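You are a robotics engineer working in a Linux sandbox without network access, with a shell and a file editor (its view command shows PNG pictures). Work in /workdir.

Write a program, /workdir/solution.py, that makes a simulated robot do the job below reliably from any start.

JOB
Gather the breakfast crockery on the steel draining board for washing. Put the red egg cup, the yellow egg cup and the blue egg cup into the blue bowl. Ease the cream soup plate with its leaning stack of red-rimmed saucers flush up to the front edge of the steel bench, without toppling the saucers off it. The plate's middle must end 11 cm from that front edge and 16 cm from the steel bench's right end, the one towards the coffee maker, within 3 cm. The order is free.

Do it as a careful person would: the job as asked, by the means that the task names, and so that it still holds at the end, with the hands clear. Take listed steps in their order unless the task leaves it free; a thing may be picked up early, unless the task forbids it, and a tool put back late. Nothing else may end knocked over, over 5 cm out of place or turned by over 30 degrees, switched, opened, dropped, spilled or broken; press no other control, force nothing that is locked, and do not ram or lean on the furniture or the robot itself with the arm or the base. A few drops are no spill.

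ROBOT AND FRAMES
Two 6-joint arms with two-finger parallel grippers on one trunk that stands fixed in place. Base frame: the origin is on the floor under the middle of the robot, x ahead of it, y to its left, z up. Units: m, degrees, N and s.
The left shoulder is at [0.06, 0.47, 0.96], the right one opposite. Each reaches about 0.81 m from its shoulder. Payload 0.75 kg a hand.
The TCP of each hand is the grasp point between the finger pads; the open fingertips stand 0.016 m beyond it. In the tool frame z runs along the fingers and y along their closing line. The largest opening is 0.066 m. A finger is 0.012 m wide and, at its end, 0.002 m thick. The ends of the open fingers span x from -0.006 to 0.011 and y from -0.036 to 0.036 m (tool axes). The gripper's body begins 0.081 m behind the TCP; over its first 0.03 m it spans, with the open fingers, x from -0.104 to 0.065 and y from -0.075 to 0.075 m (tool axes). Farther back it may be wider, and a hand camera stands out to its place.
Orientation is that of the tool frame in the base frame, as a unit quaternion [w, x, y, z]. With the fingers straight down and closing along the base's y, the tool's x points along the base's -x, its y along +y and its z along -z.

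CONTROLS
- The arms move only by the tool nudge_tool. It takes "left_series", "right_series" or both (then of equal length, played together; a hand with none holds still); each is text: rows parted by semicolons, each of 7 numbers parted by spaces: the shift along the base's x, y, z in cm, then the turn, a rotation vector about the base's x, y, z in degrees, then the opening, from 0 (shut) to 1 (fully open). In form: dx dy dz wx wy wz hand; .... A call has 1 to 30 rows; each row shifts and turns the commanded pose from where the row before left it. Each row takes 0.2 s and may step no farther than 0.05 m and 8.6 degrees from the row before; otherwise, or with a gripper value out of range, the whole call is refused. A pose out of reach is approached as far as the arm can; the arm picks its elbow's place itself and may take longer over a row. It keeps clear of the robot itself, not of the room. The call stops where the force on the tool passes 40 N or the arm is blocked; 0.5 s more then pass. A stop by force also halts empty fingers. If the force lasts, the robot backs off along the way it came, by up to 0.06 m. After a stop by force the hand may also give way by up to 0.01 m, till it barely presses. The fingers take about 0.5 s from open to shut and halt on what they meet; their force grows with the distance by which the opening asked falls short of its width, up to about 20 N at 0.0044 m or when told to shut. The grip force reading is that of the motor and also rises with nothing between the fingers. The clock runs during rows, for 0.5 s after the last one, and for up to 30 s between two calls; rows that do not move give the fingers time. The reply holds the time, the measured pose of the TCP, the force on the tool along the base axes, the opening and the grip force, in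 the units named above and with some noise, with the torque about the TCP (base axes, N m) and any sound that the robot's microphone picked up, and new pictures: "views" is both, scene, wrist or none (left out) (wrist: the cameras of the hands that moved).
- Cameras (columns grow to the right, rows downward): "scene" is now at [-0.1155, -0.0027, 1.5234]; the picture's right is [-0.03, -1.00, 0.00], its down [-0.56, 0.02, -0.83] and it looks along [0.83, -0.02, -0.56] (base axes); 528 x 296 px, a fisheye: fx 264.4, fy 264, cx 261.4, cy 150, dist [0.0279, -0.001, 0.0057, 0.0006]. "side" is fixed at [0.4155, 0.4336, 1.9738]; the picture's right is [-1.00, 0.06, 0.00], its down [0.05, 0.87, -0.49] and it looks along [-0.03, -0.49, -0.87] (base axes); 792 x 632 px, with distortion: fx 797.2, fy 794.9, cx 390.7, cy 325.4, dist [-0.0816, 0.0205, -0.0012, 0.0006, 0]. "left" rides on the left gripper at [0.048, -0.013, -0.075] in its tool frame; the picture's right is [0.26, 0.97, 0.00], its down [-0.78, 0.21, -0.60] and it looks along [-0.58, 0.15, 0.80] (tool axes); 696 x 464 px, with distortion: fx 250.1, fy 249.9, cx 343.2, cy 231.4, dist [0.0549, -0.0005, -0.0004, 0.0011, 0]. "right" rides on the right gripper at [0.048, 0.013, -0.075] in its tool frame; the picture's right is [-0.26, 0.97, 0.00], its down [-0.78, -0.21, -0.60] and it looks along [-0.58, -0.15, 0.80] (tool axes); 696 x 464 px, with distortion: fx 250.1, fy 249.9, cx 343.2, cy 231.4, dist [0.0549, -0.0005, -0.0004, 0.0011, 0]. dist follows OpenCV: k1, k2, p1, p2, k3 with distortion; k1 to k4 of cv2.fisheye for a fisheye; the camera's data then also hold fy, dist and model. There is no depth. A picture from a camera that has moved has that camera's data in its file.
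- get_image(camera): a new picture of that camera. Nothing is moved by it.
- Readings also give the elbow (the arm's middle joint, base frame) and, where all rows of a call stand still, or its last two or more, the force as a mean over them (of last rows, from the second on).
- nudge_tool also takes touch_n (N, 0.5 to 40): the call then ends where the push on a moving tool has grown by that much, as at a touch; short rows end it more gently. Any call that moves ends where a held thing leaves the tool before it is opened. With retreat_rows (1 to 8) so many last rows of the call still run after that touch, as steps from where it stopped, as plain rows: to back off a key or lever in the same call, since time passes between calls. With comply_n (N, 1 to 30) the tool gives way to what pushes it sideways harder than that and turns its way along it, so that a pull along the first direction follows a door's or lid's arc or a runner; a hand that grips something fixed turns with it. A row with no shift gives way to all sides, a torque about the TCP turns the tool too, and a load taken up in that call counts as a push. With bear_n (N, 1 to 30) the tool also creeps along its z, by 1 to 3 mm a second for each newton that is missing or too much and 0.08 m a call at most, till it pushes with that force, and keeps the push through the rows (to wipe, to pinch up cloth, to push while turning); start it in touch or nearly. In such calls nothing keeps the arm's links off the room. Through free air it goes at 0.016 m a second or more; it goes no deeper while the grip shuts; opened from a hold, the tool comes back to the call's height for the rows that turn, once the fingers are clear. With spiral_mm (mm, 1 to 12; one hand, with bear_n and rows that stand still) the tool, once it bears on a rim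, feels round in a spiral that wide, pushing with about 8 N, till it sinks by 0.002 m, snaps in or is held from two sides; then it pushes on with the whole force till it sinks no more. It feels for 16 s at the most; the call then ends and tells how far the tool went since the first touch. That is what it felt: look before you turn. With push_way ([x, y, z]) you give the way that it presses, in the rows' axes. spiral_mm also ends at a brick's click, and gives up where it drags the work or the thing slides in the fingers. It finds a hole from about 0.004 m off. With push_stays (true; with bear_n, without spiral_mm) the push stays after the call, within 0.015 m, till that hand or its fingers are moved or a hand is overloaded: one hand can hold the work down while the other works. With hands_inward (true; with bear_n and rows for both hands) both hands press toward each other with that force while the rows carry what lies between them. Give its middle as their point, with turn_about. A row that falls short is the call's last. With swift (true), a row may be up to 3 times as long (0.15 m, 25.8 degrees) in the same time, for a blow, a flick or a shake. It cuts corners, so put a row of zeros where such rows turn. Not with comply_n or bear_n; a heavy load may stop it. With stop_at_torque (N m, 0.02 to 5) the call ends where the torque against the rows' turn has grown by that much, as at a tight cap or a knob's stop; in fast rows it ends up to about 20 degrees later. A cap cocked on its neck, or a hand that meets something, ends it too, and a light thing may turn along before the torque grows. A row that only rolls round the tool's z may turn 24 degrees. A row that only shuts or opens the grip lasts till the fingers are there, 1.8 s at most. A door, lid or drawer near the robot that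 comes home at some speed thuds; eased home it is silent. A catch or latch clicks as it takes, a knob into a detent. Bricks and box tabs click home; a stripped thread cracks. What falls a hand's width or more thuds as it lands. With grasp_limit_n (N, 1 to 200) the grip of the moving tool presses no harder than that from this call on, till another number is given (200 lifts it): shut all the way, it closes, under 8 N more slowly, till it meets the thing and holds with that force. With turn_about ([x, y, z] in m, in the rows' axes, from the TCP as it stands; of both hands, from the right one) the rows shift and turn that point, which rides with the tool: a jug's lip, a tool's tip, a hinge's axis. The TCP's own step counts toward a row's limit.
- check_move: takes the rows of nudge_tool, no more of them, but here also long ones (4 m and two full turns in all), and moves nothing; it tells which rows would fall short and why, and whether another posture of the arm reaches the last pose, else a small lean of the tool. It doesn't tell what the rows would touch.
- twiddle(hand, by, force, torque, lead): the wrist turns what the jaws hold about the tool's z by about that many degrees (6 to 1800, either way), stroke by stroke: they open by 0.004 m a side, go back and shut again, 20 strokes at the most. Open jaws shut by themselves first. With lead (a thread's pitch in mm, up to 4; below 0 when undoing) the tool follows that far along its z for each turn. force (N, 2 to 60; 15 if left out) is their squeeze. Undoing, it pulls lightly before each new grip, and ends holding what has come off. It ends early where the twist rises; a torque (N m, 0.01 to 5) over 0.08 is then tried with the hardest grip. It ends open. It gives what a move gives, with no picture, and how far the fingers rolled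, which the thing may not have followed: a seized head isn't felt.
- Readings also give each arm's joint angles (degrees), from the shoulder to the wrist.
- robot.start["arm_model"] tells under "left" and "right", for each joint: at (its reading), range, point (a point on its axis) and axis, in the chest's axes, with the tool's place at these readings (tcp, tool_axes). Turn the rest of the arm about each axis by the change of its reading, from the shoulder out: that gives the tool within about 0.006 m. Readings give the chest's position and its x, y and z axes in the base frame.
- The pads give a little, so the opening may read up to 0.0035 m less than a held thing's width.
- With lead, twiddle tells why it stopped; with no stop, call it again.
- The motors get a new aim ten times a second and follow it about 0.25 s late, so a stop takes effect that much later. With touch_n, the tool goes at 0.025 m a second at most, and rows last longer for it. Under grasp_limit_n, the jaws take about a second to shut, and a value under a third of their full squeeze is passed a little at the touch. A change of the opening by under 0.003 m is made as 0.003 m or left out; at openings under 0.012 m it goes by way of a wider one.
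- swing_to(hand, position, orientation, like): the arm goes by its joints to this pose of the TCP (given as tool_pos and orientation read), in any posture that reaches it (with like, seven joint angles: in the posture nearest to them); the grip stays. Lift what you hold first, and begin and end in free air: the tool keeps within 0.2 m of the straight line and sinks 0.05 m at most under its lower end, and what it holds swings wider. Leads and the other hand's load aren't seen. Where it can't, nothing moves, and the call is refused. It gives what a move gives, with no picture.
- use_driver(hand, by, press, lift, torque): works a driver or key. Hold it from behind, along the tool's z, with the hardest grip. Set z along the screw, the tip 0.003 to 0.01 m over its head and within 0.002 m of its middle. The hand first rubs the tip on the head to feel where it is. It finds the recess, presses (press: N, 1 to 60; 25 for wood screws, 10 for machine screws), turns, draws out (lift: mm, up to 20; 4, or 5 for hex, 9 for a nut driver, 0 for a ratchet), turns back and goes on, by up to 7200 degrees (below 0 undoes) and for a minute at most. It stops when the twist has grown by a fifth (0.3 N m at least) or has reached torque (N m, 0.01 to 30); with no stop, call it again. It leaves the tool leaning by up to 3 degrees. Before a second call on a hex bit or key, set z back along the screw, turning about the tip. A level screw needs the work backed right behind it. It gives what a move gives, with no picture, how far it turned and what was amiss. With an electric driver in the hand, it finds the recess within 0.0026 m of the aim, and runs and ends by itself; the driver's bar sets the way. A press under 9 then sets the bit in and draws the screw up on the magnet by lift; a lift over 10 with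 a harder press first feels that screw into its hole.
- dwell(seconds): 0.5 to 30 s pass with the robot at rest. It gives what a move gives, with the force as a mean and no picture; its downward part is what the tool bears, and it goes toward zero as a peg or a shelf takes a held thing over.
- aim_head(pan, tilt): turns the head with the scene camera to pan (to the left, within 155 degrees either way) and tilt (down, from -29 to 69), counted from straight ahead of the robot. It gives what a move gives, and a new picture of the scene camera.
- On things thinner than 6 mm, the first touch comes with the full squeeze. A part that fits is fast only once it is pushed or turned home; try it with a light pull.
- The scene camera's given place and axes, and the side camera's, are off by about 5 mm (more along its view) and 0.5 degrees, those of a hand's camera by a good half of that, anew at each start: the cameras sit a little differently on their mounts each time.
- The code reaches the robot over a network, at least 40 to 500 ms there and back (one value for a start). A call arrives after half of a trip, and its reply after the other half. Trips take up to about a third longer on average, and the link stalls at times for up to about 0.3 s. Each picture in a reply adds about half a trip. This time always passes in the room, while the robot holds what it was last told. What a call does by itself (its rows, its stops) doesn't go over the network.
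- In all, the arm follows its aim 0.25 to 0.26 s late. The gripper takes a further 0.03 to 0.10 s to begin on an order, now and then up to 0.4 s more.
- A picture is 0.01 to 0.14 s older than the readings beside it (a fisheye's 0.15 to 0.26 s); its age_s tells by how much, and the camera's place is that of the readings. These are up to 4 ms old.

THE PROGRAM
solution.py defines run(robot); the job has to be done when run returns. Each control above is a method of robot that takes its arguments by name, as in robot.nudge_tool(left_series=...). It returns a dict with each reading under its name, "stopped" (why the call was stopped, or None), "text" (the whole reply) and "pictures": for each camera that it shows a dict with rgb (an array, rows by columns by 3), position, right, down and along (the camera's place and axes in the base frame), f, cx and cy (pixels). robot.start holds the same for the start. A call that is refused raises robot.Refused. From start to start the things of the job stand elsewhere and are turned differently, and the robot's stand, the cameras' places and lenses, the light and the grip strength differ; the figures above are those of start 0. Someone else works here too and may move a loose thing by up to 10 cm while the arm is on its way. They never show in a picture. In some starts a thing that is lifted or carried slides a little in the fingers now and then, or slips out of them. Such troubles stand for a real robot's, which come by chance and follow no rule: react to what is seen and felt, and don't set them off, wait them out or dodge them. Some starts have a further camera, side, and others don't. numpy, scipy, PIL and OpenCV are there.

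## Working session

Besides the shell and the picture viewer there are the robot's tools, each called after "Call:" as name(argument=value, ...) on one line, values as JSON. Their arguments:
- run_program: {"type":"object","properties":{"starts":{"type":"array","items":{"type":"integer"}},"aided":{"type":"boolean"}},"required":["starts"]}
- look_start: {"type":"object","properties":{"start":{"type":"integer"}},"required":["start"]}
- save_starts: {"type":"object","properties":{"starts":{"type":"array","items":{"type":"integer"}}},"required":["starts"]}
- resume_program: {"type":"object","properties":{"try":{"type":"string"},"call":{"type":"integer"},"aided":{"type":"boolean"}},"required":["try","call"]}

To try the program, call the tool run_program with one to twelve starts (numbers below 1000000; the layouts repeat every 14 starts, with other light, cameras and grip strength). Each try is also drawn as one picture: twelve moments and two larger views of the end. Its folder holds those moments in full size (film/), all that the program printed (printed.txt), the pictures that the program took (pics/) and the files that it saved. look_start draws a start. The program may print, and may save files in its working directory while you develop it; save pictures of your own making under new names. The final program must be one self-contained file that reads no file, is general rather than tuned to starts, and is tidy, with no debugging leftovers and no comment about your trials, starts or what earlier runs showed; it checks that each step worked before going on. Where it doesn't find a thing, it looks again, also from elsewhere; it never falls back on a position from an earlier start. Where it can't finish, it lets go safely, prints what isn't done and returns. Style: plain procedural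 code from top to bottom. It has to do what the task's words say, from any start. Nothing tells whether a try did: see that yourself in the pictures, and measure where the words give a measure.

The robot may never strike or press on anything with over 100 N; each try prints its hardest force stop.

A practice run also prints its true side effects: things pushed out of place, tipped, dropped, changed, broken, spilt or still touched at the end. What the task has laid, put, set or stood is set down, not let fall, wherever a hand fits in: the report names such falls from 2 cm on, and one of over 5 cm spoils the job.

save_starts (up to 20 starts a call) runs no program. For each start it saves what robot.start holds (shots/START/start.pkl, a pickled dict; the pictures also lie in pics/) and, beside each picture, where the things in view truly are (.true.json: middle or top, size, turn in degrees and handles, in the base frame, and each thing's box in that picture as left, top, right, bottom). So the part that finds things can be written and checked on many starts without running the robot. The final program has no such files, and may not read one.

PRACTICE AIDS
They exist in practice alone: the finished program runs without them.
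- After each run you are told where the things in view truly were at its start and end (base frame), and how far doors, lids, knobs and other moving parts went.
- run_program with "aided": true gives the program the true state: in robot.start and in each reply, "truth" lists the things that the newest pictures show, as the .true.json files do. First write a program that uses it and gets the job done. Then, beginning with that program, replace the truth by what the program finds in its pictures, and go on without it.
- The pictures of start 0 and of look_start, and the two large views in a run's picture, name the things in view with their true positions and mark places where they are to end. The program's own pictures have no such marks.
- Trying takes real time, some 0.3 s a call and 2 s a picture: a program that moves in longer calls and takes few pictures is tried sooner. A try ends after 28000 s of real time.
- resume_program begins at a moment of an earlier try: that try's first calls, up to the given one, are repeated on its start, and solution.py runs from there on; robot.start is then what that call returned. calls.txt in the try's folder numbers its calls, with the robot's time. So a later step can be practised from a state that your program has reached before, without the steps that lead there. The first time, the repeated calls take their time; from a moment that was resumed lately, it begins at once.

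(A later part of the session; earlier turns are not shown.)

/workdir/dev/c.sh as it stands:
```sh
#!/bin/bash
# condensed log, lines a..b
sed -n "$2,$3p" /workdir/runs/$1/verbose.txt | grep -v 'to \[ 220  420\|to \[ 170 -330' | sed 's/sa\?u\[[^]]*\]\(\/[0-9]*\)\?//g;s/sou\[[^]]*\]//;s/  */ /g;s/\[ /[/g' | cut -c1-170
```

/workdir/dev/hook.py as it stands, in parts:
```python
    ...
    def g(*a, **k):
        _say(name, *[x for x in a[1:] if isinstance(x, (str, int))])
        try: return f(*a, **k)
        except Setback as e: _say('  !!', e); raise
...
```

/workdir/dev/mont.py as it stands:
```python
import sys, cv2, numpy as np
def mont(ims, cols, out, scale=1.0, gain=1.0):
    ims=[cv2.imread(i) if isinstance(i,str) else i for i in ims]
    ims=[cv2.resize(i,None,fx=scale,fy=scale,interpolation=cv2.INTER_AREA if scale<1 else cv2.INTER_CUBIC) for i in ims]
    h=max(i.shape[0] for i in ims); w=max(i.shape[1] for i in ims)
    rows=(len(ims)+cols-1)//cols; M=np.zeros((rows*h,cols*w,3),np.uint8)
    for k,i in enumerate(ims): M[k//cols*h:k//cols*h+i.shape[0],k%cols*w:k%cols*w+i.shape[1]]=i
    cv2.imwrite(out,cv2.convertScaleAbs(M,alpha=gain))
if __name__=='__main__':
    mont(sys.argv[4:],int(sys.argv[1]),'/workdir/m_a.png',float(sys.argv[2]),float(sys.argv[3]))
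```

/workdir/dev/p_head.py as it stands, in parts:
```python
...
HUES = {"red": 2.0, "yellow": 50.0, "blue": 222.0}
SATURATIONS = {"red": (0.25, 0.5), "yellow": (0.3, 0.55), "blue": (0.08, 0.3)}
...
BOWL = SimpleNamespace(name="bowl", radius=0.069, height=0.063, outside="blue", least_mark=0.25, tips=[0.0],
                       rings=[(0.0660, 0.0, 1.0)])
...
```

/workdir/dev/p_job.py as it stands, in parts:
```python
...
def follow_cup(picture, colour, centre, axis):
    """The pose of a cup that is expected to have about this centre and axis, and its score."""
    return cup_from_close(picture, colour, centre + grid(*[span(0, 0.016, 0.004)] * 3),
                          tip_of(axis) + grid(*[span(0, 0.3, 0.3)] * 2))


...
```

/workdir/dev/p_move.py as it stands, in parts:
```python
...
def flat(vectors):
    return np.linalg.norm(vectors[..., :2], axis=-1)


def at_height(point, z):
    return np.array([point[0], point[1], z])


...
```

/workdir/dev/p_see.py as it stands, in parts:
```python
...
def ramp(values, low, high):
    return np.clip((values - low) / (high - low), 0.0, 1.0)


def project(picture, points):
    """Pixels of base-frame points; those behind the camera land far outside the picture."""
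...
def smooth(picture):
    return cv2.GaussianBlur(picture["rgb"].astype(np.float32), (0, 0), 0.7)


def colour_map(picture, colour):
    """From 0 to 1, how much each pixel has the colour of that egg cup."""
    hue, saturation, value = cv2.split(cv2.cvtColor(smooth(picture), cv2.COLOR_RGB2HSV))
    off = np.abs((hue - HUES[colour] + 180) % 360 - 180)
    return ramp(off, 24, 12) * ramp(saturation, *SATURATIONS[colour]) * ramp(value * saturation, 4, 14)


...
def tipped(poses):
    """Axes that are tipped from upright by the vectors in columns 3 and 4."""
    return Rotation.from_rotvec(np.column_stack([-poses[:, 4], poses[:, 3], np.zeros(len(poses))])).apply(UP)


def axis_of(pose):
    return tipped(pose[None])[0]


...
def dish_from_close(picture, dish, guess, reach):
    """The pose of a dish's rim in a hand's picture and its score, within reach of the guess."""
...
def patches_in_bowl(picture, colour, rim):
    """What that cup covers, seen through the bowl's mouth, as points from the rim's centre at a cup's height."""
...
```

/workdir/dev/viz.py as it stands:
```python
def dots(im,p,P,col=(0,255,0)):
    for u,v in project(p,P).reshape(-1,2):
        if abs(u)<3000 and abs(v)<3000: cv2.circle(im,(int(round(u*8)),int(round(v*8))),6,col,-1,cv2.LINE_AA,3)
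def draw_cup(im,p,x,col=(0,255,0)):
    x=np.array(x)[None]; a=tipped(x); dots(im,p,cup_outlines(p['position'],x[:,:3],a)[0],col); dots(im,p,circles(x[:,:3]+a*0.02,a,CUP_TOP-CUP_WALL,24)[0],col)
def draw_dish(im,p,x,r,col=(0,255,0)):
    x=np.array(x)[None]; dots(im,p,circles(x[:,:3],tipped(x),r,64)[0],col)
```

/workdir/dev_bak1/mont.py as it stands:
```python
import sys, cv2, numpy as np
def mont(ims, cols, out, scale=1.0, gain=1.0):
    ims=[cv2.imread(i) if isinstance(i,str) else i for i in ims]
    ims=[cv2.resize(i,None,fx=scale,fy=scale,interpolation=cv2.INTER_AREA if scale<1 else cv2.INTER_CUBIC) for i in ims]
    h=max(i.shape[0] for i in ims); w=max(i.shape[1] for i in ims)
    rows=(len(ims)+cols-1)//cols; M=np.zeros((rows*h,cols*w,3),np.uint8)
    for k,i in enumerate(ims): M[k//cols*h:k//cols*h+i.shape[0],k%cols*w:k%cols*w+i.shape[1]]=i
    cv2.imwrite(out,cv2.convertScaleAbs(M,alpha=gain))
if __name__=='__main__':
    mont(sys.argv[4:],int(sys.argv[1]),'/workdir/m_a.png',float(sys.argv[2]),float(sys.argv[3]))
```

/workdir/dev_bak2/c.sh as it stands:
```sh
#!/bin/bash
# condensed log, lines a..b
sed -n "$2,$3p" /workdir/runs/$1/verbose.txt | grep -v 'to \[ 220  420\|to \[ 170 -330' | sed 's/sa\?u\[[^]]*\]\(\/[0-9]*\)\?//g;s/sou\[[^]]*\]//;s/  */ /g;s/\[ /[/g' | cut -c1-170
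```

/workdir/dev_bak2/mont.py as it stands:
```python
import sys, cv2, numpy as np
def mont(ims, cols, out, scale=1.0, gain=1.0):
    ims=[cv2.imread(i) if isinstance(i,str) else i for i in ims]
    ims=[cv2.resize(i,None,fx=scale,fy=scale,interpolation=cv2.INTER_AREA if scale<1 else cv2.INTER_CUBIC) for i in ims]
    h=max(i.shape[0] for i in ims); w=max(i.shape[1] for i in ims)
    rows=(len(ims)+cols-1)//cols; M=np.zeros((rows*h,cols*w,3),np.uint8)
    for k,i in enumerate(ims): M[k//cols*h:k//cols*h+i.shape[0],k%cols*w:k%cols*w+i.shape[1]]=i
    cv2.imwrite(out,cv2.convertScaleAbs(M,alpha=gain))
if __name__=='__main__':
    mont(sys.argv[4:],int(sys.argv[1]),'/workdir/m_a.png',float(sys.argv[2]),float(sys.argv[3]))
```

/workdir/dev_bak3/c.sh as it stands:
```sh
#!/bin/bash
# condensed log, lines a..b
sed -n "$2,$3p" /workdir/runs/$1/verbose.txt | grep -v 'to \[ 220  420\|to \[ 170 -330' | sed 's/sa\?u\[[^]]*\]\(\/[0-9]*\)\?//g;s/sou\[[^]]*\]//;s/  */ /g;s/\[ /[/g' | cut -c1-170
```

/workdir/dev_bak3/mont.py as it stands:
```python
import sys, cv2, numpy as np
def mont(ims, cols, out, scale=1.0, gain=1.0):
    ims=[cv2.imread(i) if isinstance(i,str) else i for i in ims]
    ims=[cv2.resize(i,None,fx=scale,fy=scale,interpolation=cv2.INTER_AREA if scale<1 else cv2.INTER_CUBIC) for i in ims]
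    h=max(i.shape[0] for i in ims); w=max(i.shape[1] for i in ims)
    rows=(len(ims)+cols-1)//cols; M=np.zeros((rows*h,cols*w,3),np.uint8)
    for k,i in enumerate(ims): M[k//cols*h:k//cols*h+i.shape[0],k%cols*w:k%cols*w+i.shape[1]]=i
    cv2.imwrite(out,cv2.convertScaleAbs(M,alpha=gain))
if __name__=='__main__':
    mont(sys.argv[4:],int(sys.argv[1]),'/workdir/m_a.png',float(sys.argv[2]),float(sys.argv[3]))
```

```bash
cd /workdir/dev; n=$(grep -n '^pick_cup left yellow' ../runs/019_start120/verbose.txt | head -1 | cut -d: -f1); ./c.sh 019_start120 $n $((n+42)) | sed 's/egg\[325 -41 920\] bow\[425 97 932\] egg\[434 91 924\]//' | awk '/^ look/{printf "%s", $0; next} {print}' | cut -c1-120; cat show.py
```

```text
pick_cup left yellow 15
 l t65 to [261 115 1036] tilt15 err [-4 2 -7] F16 w66.0 
 look 9 left  egg[278 61 920]  camera left [-4 -1 -4] skew [-2. -1. 0.]
 cup yellow [278 63 923] [1. -2.] 0.50 err [0 2 3]
 cup yellow [299 35 896] [-84. 8.] 0.41 err [21 -26 -24]
 l t68 to [267 85 989] tilt15 err [-1 -1 -1] F8 w66.0 
 look 10 left  egg[278 61 920]  camera left [-4 -1 -4] skew [-2. -2. 0.]
 cup yellow [293 49 921] [-27. 20.] 0.70 err [15 -12 1]
 l t70 to [266 84 1025] tilt15 err [0 0 -4] F9 w66.0 
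 l t70 to [268 92 1037] tilt15 err [-1 -2 0] F10 w66.0 
 look 11 left  egg[278 61 920]  cup yellow [280 62 923] [-0. 0.] 0.53 err [2 1 3]
 cup yellow [297 42 896] [-68. 3.] 0.44 err [19 -19 -24]
 l t73 to [268 84 989] tilt15 err [-1 1 3] F8 w66.0 
 look 12 left  egg[278 61 920]  cup yellow [295 44 911] [-25. 20.] 0.70 err [17 -17 -9]
 l t75 to [267 85 1025] tilt15 err [1 -2 -3] F9 w66.0 
 l t75 to [271 88 1027] tilt15 err [-1 0 2] F9 w66.0 
 look 13 left  egg[278 61 920]  cup yellow [280 62 924] [0. 1.] 0.52 err [2 1 4]
 cup yellow [297 42 897] [-73. -1.] 0.38 err [19 -19 -23]
 l t78 to [268 84 990] tilt15 err [0 2 4] F8 w66.0 
 look 14 left  egg[278 61 920]  cup yellow [294 46 913] [-25. 19.] 0.70 err [16 -15 -7]
 l t79 to [268 86 1025] tilt15 err [1 -1 -3] F9 w66.0 
 l t80 to [270 90 1029] tilt15 err [0 0 1] F9 w66.0 
 look 15 left  egg[278 61 920]  cup yellow [280 63 923] [-0. -0.] 0.46 err [2 2 3]
 cup yellow [297 43 895] [-76. 4.] 0.40 err [19 -18 -25]
 l t82 to [268 85 989] tilt15 err [0 1 5] F8 w66.0 
 look 16 left  egg[278 61 920]  cup yellow [291 50 922] [-25. 19.] 0.72 err [13 -11 2]
 l t84 to [269 86 1025] tilt15 err [1 -1 -3] F9 w66.0 
 l t85 to [267 94 1038] tilt15 err [0 -2 0] F9 w66.0 
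 look 17 left  egg[278 61 920]  cup yellow [280 63 923] [0. 0.] 0.57 err [2 2 3]
 cup yellow [296 43 896] [-70. 2.] 0.43 err [18 -18 -24]
 l t87 to [268 85 989] tilt15 err [-2 3 4] F8 w66.0 
 look 18 left  egg[278 61 920]  cup yellow [294 47 917] [-26. 20.] 0.71 err [16 -14 -3]
 l t89 to [266 88 1025] tilt15 err [0 1 -6] F9 w66.0 
import sys
exec(open('/workdir/dev/p_head.py').read()+open('/workdir/dev/p_move.py').read()+open('/workdir/dev/p_see.py').read()+open('/workdir/dev/viz.py').read())
import pickle,glob
from mont import mont
ims=[]
for a in sys.argv[3:]:
    run,ks=a.split(':'); run=run.replace('.','_start'); L=pickle.load(open(sorted(glob.glob(f'/workdir/runs/{run}/log.pkl')+glob.glob(f'/workdir/runs/{run}_*/log.pkl'))[0],'rb'))
    for k in ks.split(','):
        l=L[int(k)]; p=l['pic']; im=p['rgb'][...,::-1].copy()
        for kind,name,x,m in l['fits']:
            if kind=='cup': draw_cup(im,p,x)
            elif kind=='cloud': dots(im,p,x[::2],dict(red=(255,255,0),yellow=(255,0,0),blue=(0,255,255))[name]) if len(x) else None
            else: draw_dish(im,p,[*x,0,0][:5],0.066 if name=='bowl' else 0.105,(255,0,255))
        im=im[30:380,130:570] if l['cam']!='scene' else cv2.resize(cv2.convertScaleAbs(im[40:215,160:380],alpha=1.8),None,fx=2,fy=2,interpolation=cv2.INTER_CUBIC)
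        im=im.copy(); cv2.putText(im,f'{run}:{k}',(3,14),0,0.5,(0,255,255),1); ims.append(im)
mont(ims,int(sys.argv[1]),'/workdir/m_a.png',float(sys.argv[2]))
```

```bash
cd /workdir/dev; cat > t25.py <<'E'
import sys
exec(open('/workdir/dev/p_head.py').read()+open('/workdir/dev/p_move.py').read()+open('/workdir/dev/p_see.py').read()+open('/workdir/dev/viz.py').read())
import pickle
from mont import mont
L=pickle.load(open('/workdir/runs/019_start120/log.pkl','rb')); ims=[]
for k in (9,10):
    l=L[k]; p=l['pic']; im=p['rgb'][...,::-1].copy(); x=l['fits'][0][2]
    u,v=project(p,np.array([0.278,0.061,0.922])).astype(int); c=lambda a:a[max(v-100,0):max(v-100,0)+200,u-100:u+100].copy()
    ims.append(c(im)); draw_cup(im,p,x); ims.append(c(im)); ims.append(c(cv2.cvtColor((255*colour_map(p,'yellow')).astype(np.uint8),cv2.COLOR_GRAY2BGR)))
mont(ims,3,'/workdir/m_a.png',1.7)
E
python t25.py
```

```text
(no output)
```

View /workdir/m_a.png

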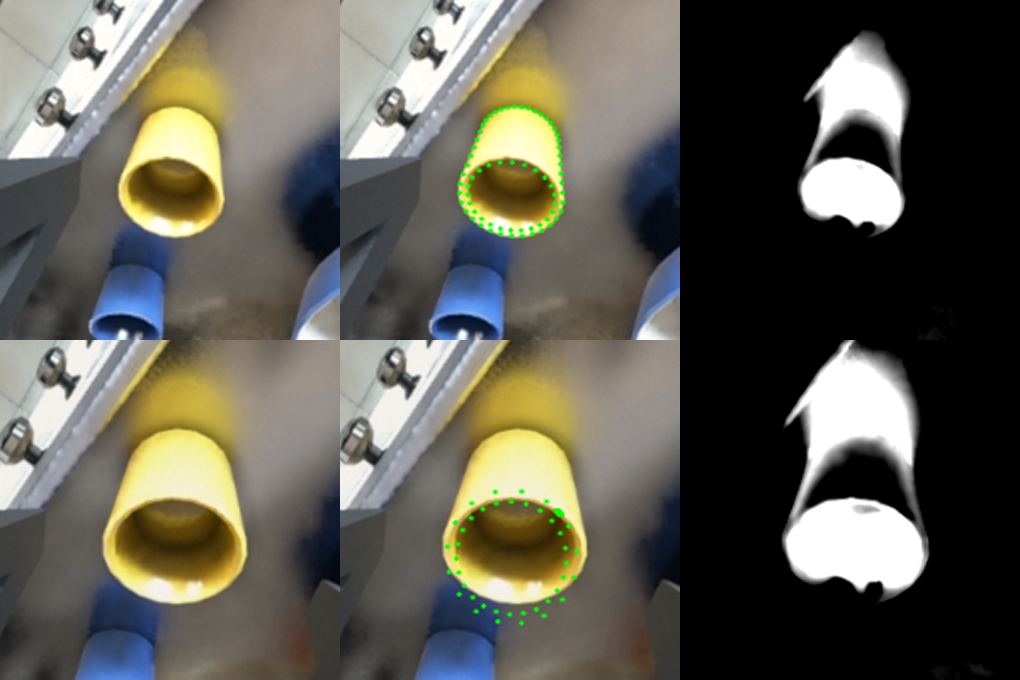

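```bash
cd /workdir/dev; cat > mkset.py <<'E'
# collect logged close-up cup fits with a trusted pose
import glob,pickle,numpy as np
S=[]
for f in sorted(glob.glob('/workdir/runs/01[5679]_*/log.pkl')):
    L=pickle.load(open(f,'rb')); run=f.split('/')[3]
    for k,l in enumerate(L):
        cups=[x for x in l['fits'] if x[0]=='cup']
        if not cups or l['cam']=='scene': continue
        _,c,x,m=max(cups,key=lambda x:x[3]); held=l['now'][l['cam']+'_grip_width']<0.055
        if run=='019_start120' and c=='yellow':
            if k>45: continue
            t=[t for t in l['truth'] if t['name']=='egg cup' and abs(t['centre'][1]-0.063)<0.01 and t['centre'][0]<0.3]
            x=np.array([*(np.array(t[0]['centre'])+[0.002,0.001,0.003]),0,0]); m=0.6
        if m>0.45: S.append(dict(run=run,k=k,colour=c,pose=x,mark=m,held=held,pic={a:b for a,b in l['pic'].items()},h=l['now'][l['cam']+'_tool_pos'][2]-x[2]))
pickle.dump(S,open('/tmp/cupset.pkl','wb')); print(len(S))
for c in ('red','yellow','blue'):
    for held in (0,1):
        T=sorted((round(float(s['mark']),2),s['run'][2:],s['k']) for s in S if s['colour']==c and s['held']==held); print(c,held,len(T),T[:4])
E
python mkset.py; python - <<'E'
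import pickle,numpy as np
exec(open('/workdir/dev/p_head.py').read()+open('/workdir/dev/p_move.py').read()+open('/workdir/dev/p_see.py').read())
L=pickle.load(open('/workdir/runs/019_start120/log.pkl','rb')); p=L[10]['pic']; u,v=project(p,np.array([0.278,0.061,0.922])).astype(int)
print(p['rgb'][v-60:v+60:8,u].tolist())
for r in ['019_start120','019_start117','019_start118','019_start122','016_start102','016_start106']:
    L=pickle.load(open(f'/workdir/runs/{r}/log.pkl','rb')); print(r,[int(l['pic']['rgb'].mean()) for l in L if l['cam']=='left'][:14])
E
```

```text
654
red 0 129 [(0.48, '7_start27', 2), (0.66, '7_start20', 2), (0.68, '7_start20', 9), (0.69, '7_start27', 6)]
red 1 60 [(0.48, '6_start105', 4), (0.57, '7_start20', 11), (0.58, '7_start22', 8), (0.59, '6_start102', 5)]
yellow 0 170 [(0.47, '6_start108', 4), (0.57, '6_start105', 11), (0.6, '6_start108', 3), (0.6, '9_start120', 9)]
yellow 1 54 [(0.47, '5_start8', 13), (0.48, '6_start104', 12), (0.5, '6_start104', 13), (0.52, '7_start26', 32)]
blue 0 164 [(0.5, '7_start25', 29), (0.52, '6_start102', 19), (0.52, '9_start122', 20), (0.53, '9_start122', 19)]
blue 1 77 [(0.5, '6_start110', 21), (0.5, '7_start22', 33), (0.51, '6_start102', 20), (0.51, '9_start122', 28)]
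[[194, 166, 56], [161, 136, 44], [242, 228, 107], [244, 242, 159], [243, 239, 177], [245, 241, 195], [244, 240, 206], [98, 79, 42], [136, 113, 44], [92, 66, 9], [56, 40, 5], [81, 61, 17], [114, 88, 30], [246, 237, 193], [244, 239, 212]]
019_start120 [99, 110, 106, 104, 97, 108, 93, 102, 96, 106, 104, 105, 101, 113]
019_start117 [86, 92, 92, 97, 89, 67, 75, 97, 89, 96, 79, 84, 81, 83]
019_start118 [75, 67, 68, 72, 76, 65, 65, 78, 75, 66, 72, 73, 67, 63]
019_start122 [94, 82, 78, 84, 82, 74, 69, 73, 75, 72, 89, 86, 74, 62]
016_start102 [82, 91, 80, 90, 98, 81, 71, 94, 93, 93, 102, 94, 104, 82]
016_start106 [98, 96, 89, 81, 86, 79, 87, 86, 85, 86, 109, 102, 85, 83]
```

```bash
cd /workdir/dev; cat > t26.py <<'E'
import sys,pickle,time
exec(''.join(open('/workdir/dev/'+f).read() for f in ['p_head.py','p_move.py','p_see.py','p_job.py']))
from multiprocessing import Pool
cv2.setNumThreads(1)
V={}
def colour_map(picture, colour):
    hue, saturation, value = cv2.split(cv2.cvtColor(smooth(picture), cv2.COLOR_RGB2HSV))
    off = np.abs((hue - HUES[colour] + 180) % 360 - 180)
    saturation = saturation + V['glare'] * ramp(value, 215, 235) * ramp(saturation, 0.05, 0.14)
    return ramp(off, 24, 12) * ramp(saturation, *SATURATIONS[colour]) * ramp(value * saturation, 4, 14)
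_cs=cup_scorer
def cup_scorer(picture, colour):
    s=_cs(picture,colour)
    return lambda poses,gap: s(poses,gap)*(1-V['prior']*np.minimum(1,(1-tipped(poses)@V['axis'])/0.15))
S=pickle.load(open('/tmp/cupset.pkl','rb')); S=[s for i,s in enumerate(S) if i%(2 if s['colour']=='yellow' else 5)==0]
def work(a):
    i,gain,v=a; s=S[i]; V.update(v); V['axis']=axis_of(s['pose']); r=np.random.default_rng(i)
    p=dict(s['pic']); g=1.0 if s['run']=='019_start120' and gain>1 else gain
    if g!=1: p['rgb']=np.minimum(p['rgb']*g*r.uniform(0.94,1.06,3),244).astype(np.uint8)
    x,m=follow_cup(p,s['colour'],s['pose'][:3]+r.normal(size=3)*0.004,V['axis'])
    return 1000*np.linalg.norm(x[:3]-s['pose'][:3]),np.degrees(np.arccos(min(1,axis_of(x)@V['axis']))),m
if __name__=='__main__':
    print(len(S))
    with Pool(2) as P:
        for gain in eval(sys.argv[1]):
            for v in eval(sys.argv[2]):
                R=np.array(P.map(work,[(i,gain,dict(glare=v[0],prior=v[1])) for i in range(len(S))])); out=''
                for c in HUES:
                    k=np.array([s['colour']==c for s in S]); out+=' %s: off>5 %d/%d >10 %d low %d q10 %.2f'%(c,(R[k,0]>5).sum(),k.sum(),(R[k,0]>10).sum(),(R[k,2]<0.45).sum(),np.quantile(R[k,2],0.1))
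                print(gain,v,out,flush=True)
E
timeout 575 python t26.py "[1.0,1.4]" "[(0,0),(0.35,0),(0.35,0.35)]"
```

```text
199
1.0 (0, 0)  red: off>5 0/40 >10 0 low 0 q10 0.67 yellow: off>5 18/111 >10 18 low 0 q10 0.67 blue: off>5 1/48 >10 0 low 0 q10 0.69
1.0 (0.35, 0)  red: off>5 0/40 >10 0 low 0 q10 0.66 yellow: off>5 0/111 >10 0 low 0 q10 0.81 blue: off>5 2/48 >10 1 low 0 q10 0.69
1.0 (0.35, 0.35)  red: off>5 0/40 >10 0 low 0 q10 0.66 yellow: off>5 0/111 >10 0 low 0 q10 0.81 blue: off>5 0/48 >10 0 low 0 q10 0.69
1.4 (0, 0)  red: off>5 0/40 >10 0 low 0 q10 0.64 yellow: off>5 38/111 >10 38 low 24 q10 0.34 blue: off>5 3/48 >10 1 low 2 q10 0.59
1.4 (0.35, 0)  red: off>5 0/40 >10 0 low 0 q10 0.67 yellow: off>5 0/111 >10 0 low 1 q10 0.69 blue: off>5 3/48 >10 0 low 2 q10 0.59
1.4 (0.35, 0.35)  red: off>5 0/40 >10 0 low 0 q10 0.67 yellow: off>5 0/111 >10 0 low 1 q10 0.69 blue: off>5 1/48 >10 1 low 2 q10 0.57
```

```bash
cd /workdir/dev; cat > t27.py <<'E'
import sys,pickle,time,glob
exec(''.join(open('/workdir/dev/'+f).read() for f in ['p_head.py','p_move.py','p_see.py','p_job.py']))
from multiprocessing import Pool
cv2.setNumThreads(1)
V={}
def colour_map(picture, colour):
    hue, saturation, value = cv2.split(cv2.cvtColor(smooth(picture), cv2.COLOR_RGB2HSV))
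    off = np.abs((hue - HUES[colour] + 180) % 360 - 180)
    saturation = saturation + V['glare'] * ramp(value, 215, 235) * ramp(saturation, 0.05, 0.14)
    return ramp(off, 24, 12) * ramp(saturation, *SATURATIONS[colour]) * ramp(value * saturation, 4, 14)
def work(f):
    L=pickle.load(open(f,'rb')); out=[]
    for k,l in enumerate(L):
        cl={x[1]:len(x[2]) for x in l['fits'] if x[0]=='cloud'}
        if not cl: continue
        rim=[x for x in l['fits'] if x[0]=='dish'][0][2][:3]; r=np.random.default_rng(k); cast=r.uniform(0.92,1.08,3)
        for gain in (1.0,1.4,0.6):
            p=dict(l['pic'])
            if gain!=1: p['rgb']=np.minimum(p['rgb']*gain*cast,244).astype(np.uint8)
            for glare in (0,0.35):
                V['glare']=glare
                x,m=dish_from_close(p,BOWL,at_height(rim+[0.004,-0.003,0],0.963),0.036)
                out.append((gain,glare,1000*flat(x[:3]-rim),m,[(cl.get(c,0),len(patches_in_bowl(p,c,rim))) for c in HUES]))
    return out
if __name__=='__main__':
    R=sum(Pool(2).map(work,sorted(glob.glob('/workdir/runs/01[69]_*/log.pkl'))),[])
    for gain in (1.0,1.4,0.6):
        for glare in (0,0.35):
            r=[x for x in R if x[:2]==(gain,glare)]; A=np.array([x[4] for x in r]); d=np.array([x[2:4] for x in r]); o='bowl off>4 %d/%d minmark %.2f'%((d[:,0]>4).sum(),len(d),d[:,1].min())
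            for j,c in enumerate(HUES):
                a=A[:,j]; pr=a[:,0]>0; q=a[pr,1]/a[pr,0]; o+=' | %s false %d/%d ratio %.2f-%.2f'%(c,(a[~pr,1]>0).sum(),(~pr).sum(),q.min(),q.max())
            print(gain,glare,o)
E
timeout 500 python t27.py
```

```text
1.0 0 bowl off>4 1/46 minmark 0.38 | red false 0/3 ratio 1.00-1.00 | yellow false 0/13 ratio 1.00-1.00 | blue false 0/31 ratio 1.00-1.00
1.0 0.35 bowl off>4 0/46 minmark 0.38 | red false 0/3 ratio 1.00-1.04 | yellow false 0/13 ratio 1.00-1.14 | blue false 1/31 ratio 0.99-1.02
1.4 0 bowl off>4 0/46 minmark 0.34 | red false 0/3 ratio 0.85-1.19 | yellow false 0/13 ratio 0.42-1.20 | blue false 0/31 ratio 0.84-1.04
1.4 0.35 bowl off>4 0/46 minmark 0.34 | red false 0/3 ratio 0.85-1.19 | yellow false 0/13 ratio 0.49-1.37 | blue false 0/31 ratio 0.85-1.05
0.6 0 bowl off>4 0/46 minmark 0.37 | red false 0/3 ratio 0.84-1.13 | yellow false 0/13 ratio 0.43-1.39 | blue false 0/31 ratio 0.75-0.97
0.6 0.35 bowl off>4 0/46 minmark 0.37 | red false 0/3 ratio 0.84-1.13 | yellow false 0/13 ratio 0.43-1.39 | blue false 0/31 ratio 0.75-0.97
```

```bash
cd /workdir/dev; timeout 300 python t26.py "[0.55]" "[(0.35,0)]"; cat > t28.py <<'E'
import sys,glob,json
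import numpy as np,cv2
from mont import mont
run=sys.argv[1]; fs=sorted(glob.glob(f'/workdir/runs/{run}/pics/*.png')); fs=[f for f in fs if not f.endswith('side.png')]
print(len(fs),' '.join(f.split('/')[-1][:5] for f in fs))
E
python t28.py 018_start117; sed -n 1,12p ../runs/018_start117/calls.txt | cut -c1-150
```

```text
199
0.55 (0.35, 0)  red: off>5 0/40 >10 0 low 0 q10 0.64 yellow: off>5 17/111 >10 17 low 3 q10 0.62 blue: off>5 3/48 >10 0 low 2 q10 0.56
62 000_l 000_r 000_s 004_s 005_s 008_l 010_l 014_s 015_s 017_l 020_l 027_l 032_l 034_l 038_l 044_l 046_l 049_l 055_l 062_l 066_l 078_s 079_s 081_l 084_l 089_l 096_l 102_l 107_l 109_l 111_l 121_l 126_s 127_s 130_l 132_l 139_l 144_l 146_l 154_l 162_l 167_s 168_s 170_r 172_r 174_r 179_r 191_s 192_s 194_l 196_l 198_l 203_l 205_l 212_l 218_l 223_s 224_s 226_r 228_r 247_s 248_s
1 3.4 s nudge_tool
2 6.4 s nudge_tool
3 7.7 s aim_head
4 7.7 s get_image
5 13.1 s nudge_tool
6 13.2 s get_image
7 15.4 s nudge_tool
8 15.4 s get_image
9 17.8 s nudge_tool
10 21.5 s nudge_tool
11 22.6 s aim_head
12 22.6 s get_image
```

```bash
cd /workdir/dev; python - <<'E'
import glob,cv2,numpy as np
for r in sorted(glob.glob('/workdir/runs/01[68]_*')):
    o=[]
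    for cam in ('left','right','scene'):
        fs=sorted(glob.glob(r+f'/pics/*_{cam}.png'))[:14]
        o.append(np.max([cv2.GaussianBlur(cv2.imread(f),(0,0),2).reshape(-1,3).max(axis=0) for f in fs],axis=0)[::-1].tolist())
    print(r[-3:],*o,end=' | ' if int(r[-1])%2==0 else '\n')
E
cat > t28.py <<'E'
import sys,glob
import numpy as np,cv2
from mont import mont
ims=[]
for a in sys.argv[3:]:
    run,ks=a.split(':')
    for k in ks.split(','):
        f=[f for f in glob.glob(f'/workdir/runs/{run}/pics/{int(k):03d}_*.png') if not f.endswith('side.png')][0]; im=cv2.imread(f)
        im=im[30:380,130:570] if 'scene' not in f else cv2.resize(cv2.convertScaleAbs(im[40:215,160:380],alpha=1.5),None,fx=2,fy=2,interpolation=cv2.INTER_CUBIC)
        im=im.copy(); cv2.putText(im,f'{run}:{k}',(3,22),0,0.7,(0,255,255),2); ims.append(im)
mont(ims,int(sys.argv[1]),'/workdir/m_a.png',float(sys.argv[2]))
E
python t28.py 5 0.6 018_start117:5,8,10,15,17,20,27,32,34,38,44,46,49,55,62
```

```text
100 [255, 255, 255] [255, 255, 255] [224, 231, 239] | 101 [255, 255, 255] [254, 254, 254] [210, 222, 233]
102 [255, 255, 255] [248, 242, 235] [250, 251, 253] | 103 [255, 255, 254] [239, 243, 241] [176, 181, 182]
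104 [255, 255, 255] [255, 255, 255] [233, 248, 255] | 105 [255, 255, 255] [251, 251, 255] [226, 234, 248]
106 [255, 255, 255] [255, 255, 254] [204, 218, 235] | 107 [255, 255, 255] [255, 255, 255] [242, 236, 240]
108 [255, 255, 255] [255, 255, 255] [255, 255, 255] | 109 [255, 255, 255] [255, 255, 255] [255, 255, 255]
110 [255, 255, 255] [252, 252, 252] [255, 255, 255] | 111 [255, 255, 255] [255, 245, 231] [182, 201, 221]
112 [255, 255, 255] [255, 255, 255] [235, 230, 227] | 113 [255, 255, 255] [255, 255, 255] [151, 159, 165]
114 [255, 255, 255] [255, 255, 255] [241, 242, 240] | 115 [255, 255, 255] [255, 255, 255] [249, 254, 255]
116 [255, 255, 255] [255, 255, 255] [255, 255, 255] | 117 [255, 255, 255] [255, 255, 255] [237, 243, 254]
118 [255, 255, 255] [255, 255, 255] [229, 237, 242] | 119 [255, 255, 255] [255, 255, 255] [231, 236, 243]
120 [255, 255, 255] [255, 255, 255] [242, 250, 255] | 121 [255, 255, 255] [244, 249, 252] [255, 250, 243]
122 [255, 255, 255] [255, 255, 255] [248, 255, 255] | 123 [255, 255, 255] [255, 255, 255] [242, 251, 253]
```

View /workdir/m_a.png

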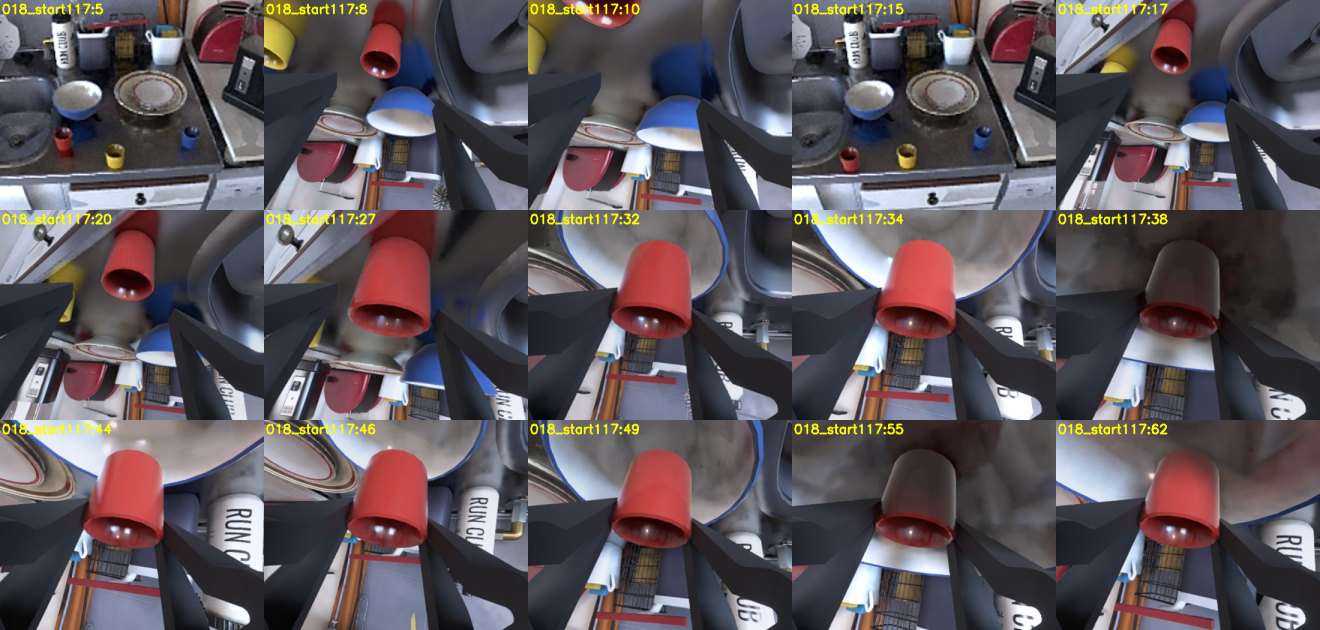

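```bash
cd /workdir/dev; cat > t29.py <<'E'
import pickle,glob
exec(''.join(open('/workdir/dev/'+f).read() for f in ['p_head.py','p_move.py','p_see.py','p_job.py']))
# marks and offsets of logged bowl fits, by the hand's height
rows=[]
for f in sorted(glob.glob('/workdir/runs/01[5679]_*/log.pkl')):
    L=pickle.load(open(f,'rb'))
    for k,l in enumerate(L):
        for x in l['fits']:
            if x[0]=='dish' and x[1]=='bowl':
                t=[t for t in l['truth'] if t['name']=='bowl']; z=l['now'][l['cam']+'_tool_pos'][2]
                rows.append((0 if z<0.995 else 1 if l['now'][l['cam']+'_grip_width']<0.055 else 2,x[3],1000*flat(x[2][:3]-t[0]['centre']) if t else np.nan,f.split('/')[3],k))
for kind,n in enumerate(['bottom','hover','inspect']):
    r=[x for x in rows if x[0]==kind]; m=np.array([x[1] for x in r]); e=np.array([x[2] for x in r]); print(n,len(r),'mark',np.quantile(m,[0,.1,.5,.9,1]).round(2),'err',np.nanquantile(e,[.5,.9,1]).round(),'>20:',[(x[3][2:],x[4],round(float(x[1]),2),int(x[2])) for x in r if x[2]>20][:4],(e>20).sum(),'/',np.isfinite(e).sum())
E
python t29.py; ls ../runs/018_start118/pics/*.png | grep -v side | sed 's/.*\///;s/_\(.\).*/\1/' | tr '\n' ' '; python - <<'E'
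import json,glob,numpy as np
for run in ('018_start117','018_start118'):
    print(); print(run,end=' ')
    for f in sorted(glob.glob(f'/workdir/runs/{run}/pics/*_left.json'))[:26]:
        d=json.load(open(f)); print(f.split('/')[-1][:3],(np.array(d['position'])*100).round().astype(int).tolist(),end=' ')
E
```

```text
bottom 92 mark [0.14 0.28 0.37 0.49 0.55] err [  8. 130. 153.] >20: [('5_start13', 14, 0.34, 61), ('5_start14', 16, 0.42, 106), ('5_start18', 6, 0.36, 153), ('5_start18', 14, 0.49, 143)] 22 / 56
hover 186 mark [0.27 0.37 0.46 0.56 0.63] err [ 4.  9. 12.] >20: [] 0 / 114
inspect 91 mark [0.38 0.55 0.62 0.68 0.72] err [ 9. 12. 14.] >20: [] 0 / 55
000l 000r 000s 003s 004s 007l 009l 013l 016l 022l 026s 027s 028s 029s 030s 031s 038l 045r 051l 053l 056l 062l 067l 072l 075l 079l 087l 092s 093s 096r 099r 101r 108r 112r 123s 124s 125s 126s 128l 130l 133l 135l 137l 141l 144l 148l 155l 160s 161s 163r 165r 170r 173r 177r 187s 188s 190l 192l 194l 199l 201l 207l 214l 219s 220s 222r 224r 241s 242s 
018_start117 000 [23, 7, 122] 008 [33, 19, 106] 010 [35, 16, 102] 017 [27, 21, 106] 020 [29, 18, 102] 027 [31, 15, 97] 032 [46, 13, 105] 034 [50, 10, 105] 038 [51, 9, 98] 044 [55, 8, 103] 046 [48, 12, 106] 049 [51, 9, 105] 055 [53, 8, 98] 062 [55, 8, 100] 066 [35, 12, 106] 081 [32, 16, 106] 084 [34, 13, 102] 089 [36, 11, 98] 096 [36, 12, 97] 102 [36, 11, 97] 107 [49, 12, 105] 109 [52, 9, 104] 111 [54, 7, 99] 121 [55, 7, 115] 130 [29, 8, 107] 132 [30, 5, 102] 
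018_start118 000 [25, 46, 123] 007 [33, 13, 106] 009 [34, 11, 101] 013 [43, 10, 106] 016 [34, -5, 101] 022 [36, -5, 94] 038 [54, 5, 114] 051 [27, -5, 106] 053 [34, 9, 106] 056 [36, 5, 101] 062 [38, 2, 98] 067 [37, 2, 96] 072 [47, 10, 105] 075 [52, 7, 103] 079 [54, 5, 98] 087 [54, 5, 113] 128 [31, 11, 106] 130 [27, 6, 105] 133 [30, 6, 100] 135 [33, 4, 96] 137 [33, 4, 95] 141 [48, 10, 105] 144 [49, 4, 104] 148 [49, 3, 98] 155 [54, 5, 114] 190 [31, 11, 106] 
```

```bash
cd /workdir/dev; python t28.py 5 0.6 018_start118:4,7,9,13,16,22,27,45,51,93
```

```text
(no output)
```

View /workdir/m_a.png

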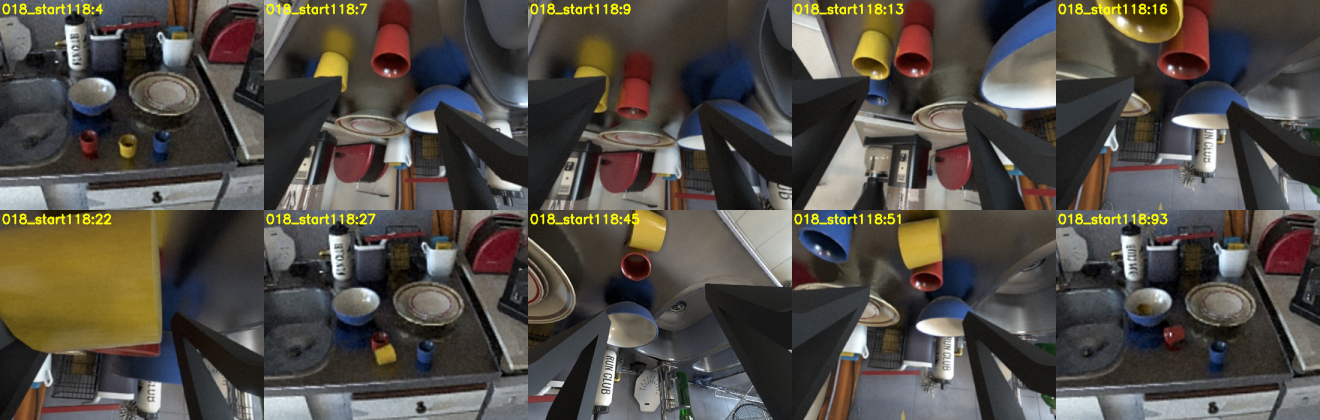

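```bash
cd /workdir/dev; cat > t30.py <<'E'
import pickle,glob,sys,numpy as np
np.set_printoptions(precision=0,suppress=True)
for f in sorted(sum([glob.glob(f'/workdir/runs/{r}_*/log.pkl') for r in sys.argv[1:]],[])):
    L=pickle.load(open(f,'rb')); ks=[k for k,l in enumerate(L) if any(x[0]=='cloud' for x in l['fits'])]
    if not ks: continue
    k=ks[-1]; g=lambda l,n:np.array([t['centre'] for t in l['truth'] if t['name']==n])*1000
    try:
        b0,b1,b2=(g(L[j],'bowl')[0] for j in (k-2,k-1,k)); c1=g(L[k-1],'egg cup'); c1=c1[np.argmax(c1[:,2])]; c2=g(L[k],'egg cup')
    except Exception: continue
    top=c2[np.argmax(c2[:,2])]; tilt=[t.get('tilt',0) for t in L[k]['truth'] if t['name']=='egg cup'][np.argmax(c2[:,2])]
    print(f.split('/')[3][2:],'bowl: lower %.0f release %.0f'%(np.hypot(*(b1-b0)[:2]),np.hypot(*(b2-b1)[:2])),'held r %.0f z %.0f'%(np.hypot(*(c1-b1)[:2]),c1[2]),'end',np.sort(c2[:,2]),'r %.0f tilt %.0f'%(np.hypot(*(top-b2)[:2]),tilt))
E
python t30.py 015 017 019
```

```text
5_start11 bowl: lower 4 release 0 held r 38 z 964 end [924. 941. 959.] r 39 tilt 20
5_start13 bowl: lower 0 release 13 held r 39 z 960 end [929. 936. 942.] r 29 tilt 17
5_start14 bowl: lower 1 release 4 held r 38 z 963 end [929. 938. 941.] r 27 tilt 11
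5_start18 bowl: lower 2 release 10 held r 35 z 956 end [928. 938. 949.] r 32 tilt 3
5_start7 bowl: lower 0 release 7 held r 38 z 962 end [927. 933. 950.] r 32 tilt 7
5_start8 bowl: lower 5 release 9 held r 39 z 960 end [925. 940. 952.] r 37 tilt 32
5_start9 bowl: lower 0 release 9 held r 38 z 961 end [927. 943. 944.] r 30 tilt 3
7_start20 bowl: lower 1 release 9 held r 37 z 962 end [924. 941. 956.] r 37 tilt 26
7_start21 bowl: lower 1 release 3 held r 40 z 957 end [928. 939. 943.] r 29 tilt 7
7_start22 bowl: lower 0 release 11 held r 39 z 969 end [930. 935. 946.] r 34 tilt 43
7_start23 bowl: lower 1 release 6 held r 38 z 962 end [926. 942. 946.] r 31 tilt 13
7_start24 bowl: lower 3 release 19 held r 38 z 960 end [930. 939. 940.] r 26 tilt 31
7_start25 bowl: lower 2 release 0 held r 37 z 964 end [927. 936. 952.] r 35 tilt 10
7_start26 bowl: lower 0 release 10 held r 38 z 964 end [925. 942. 956.] r 35 tilt 32
7_start27 bowl: lower 4 release 7 held r 38 z 965 end [929. 939. 943.] r 29 tilt 16
9_start117 bowl: lower 0 release 9 held r 39 z 962 end [929. 939. 942.] r 28 tilt 6
9_start118 bowl: lower 0 release 0 held r 38 z 963 end [924. 941. 957.] r 38 tilt 27
9_start120 bowl: lower 0 release 0 held r 14 z 930 end [920. 920. 924.] r 11 tilt 0
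9_start122 bowl: lower 0 release 0 held r 38 z 964 end [924. 941. 957.] r 38 tilt 28
```

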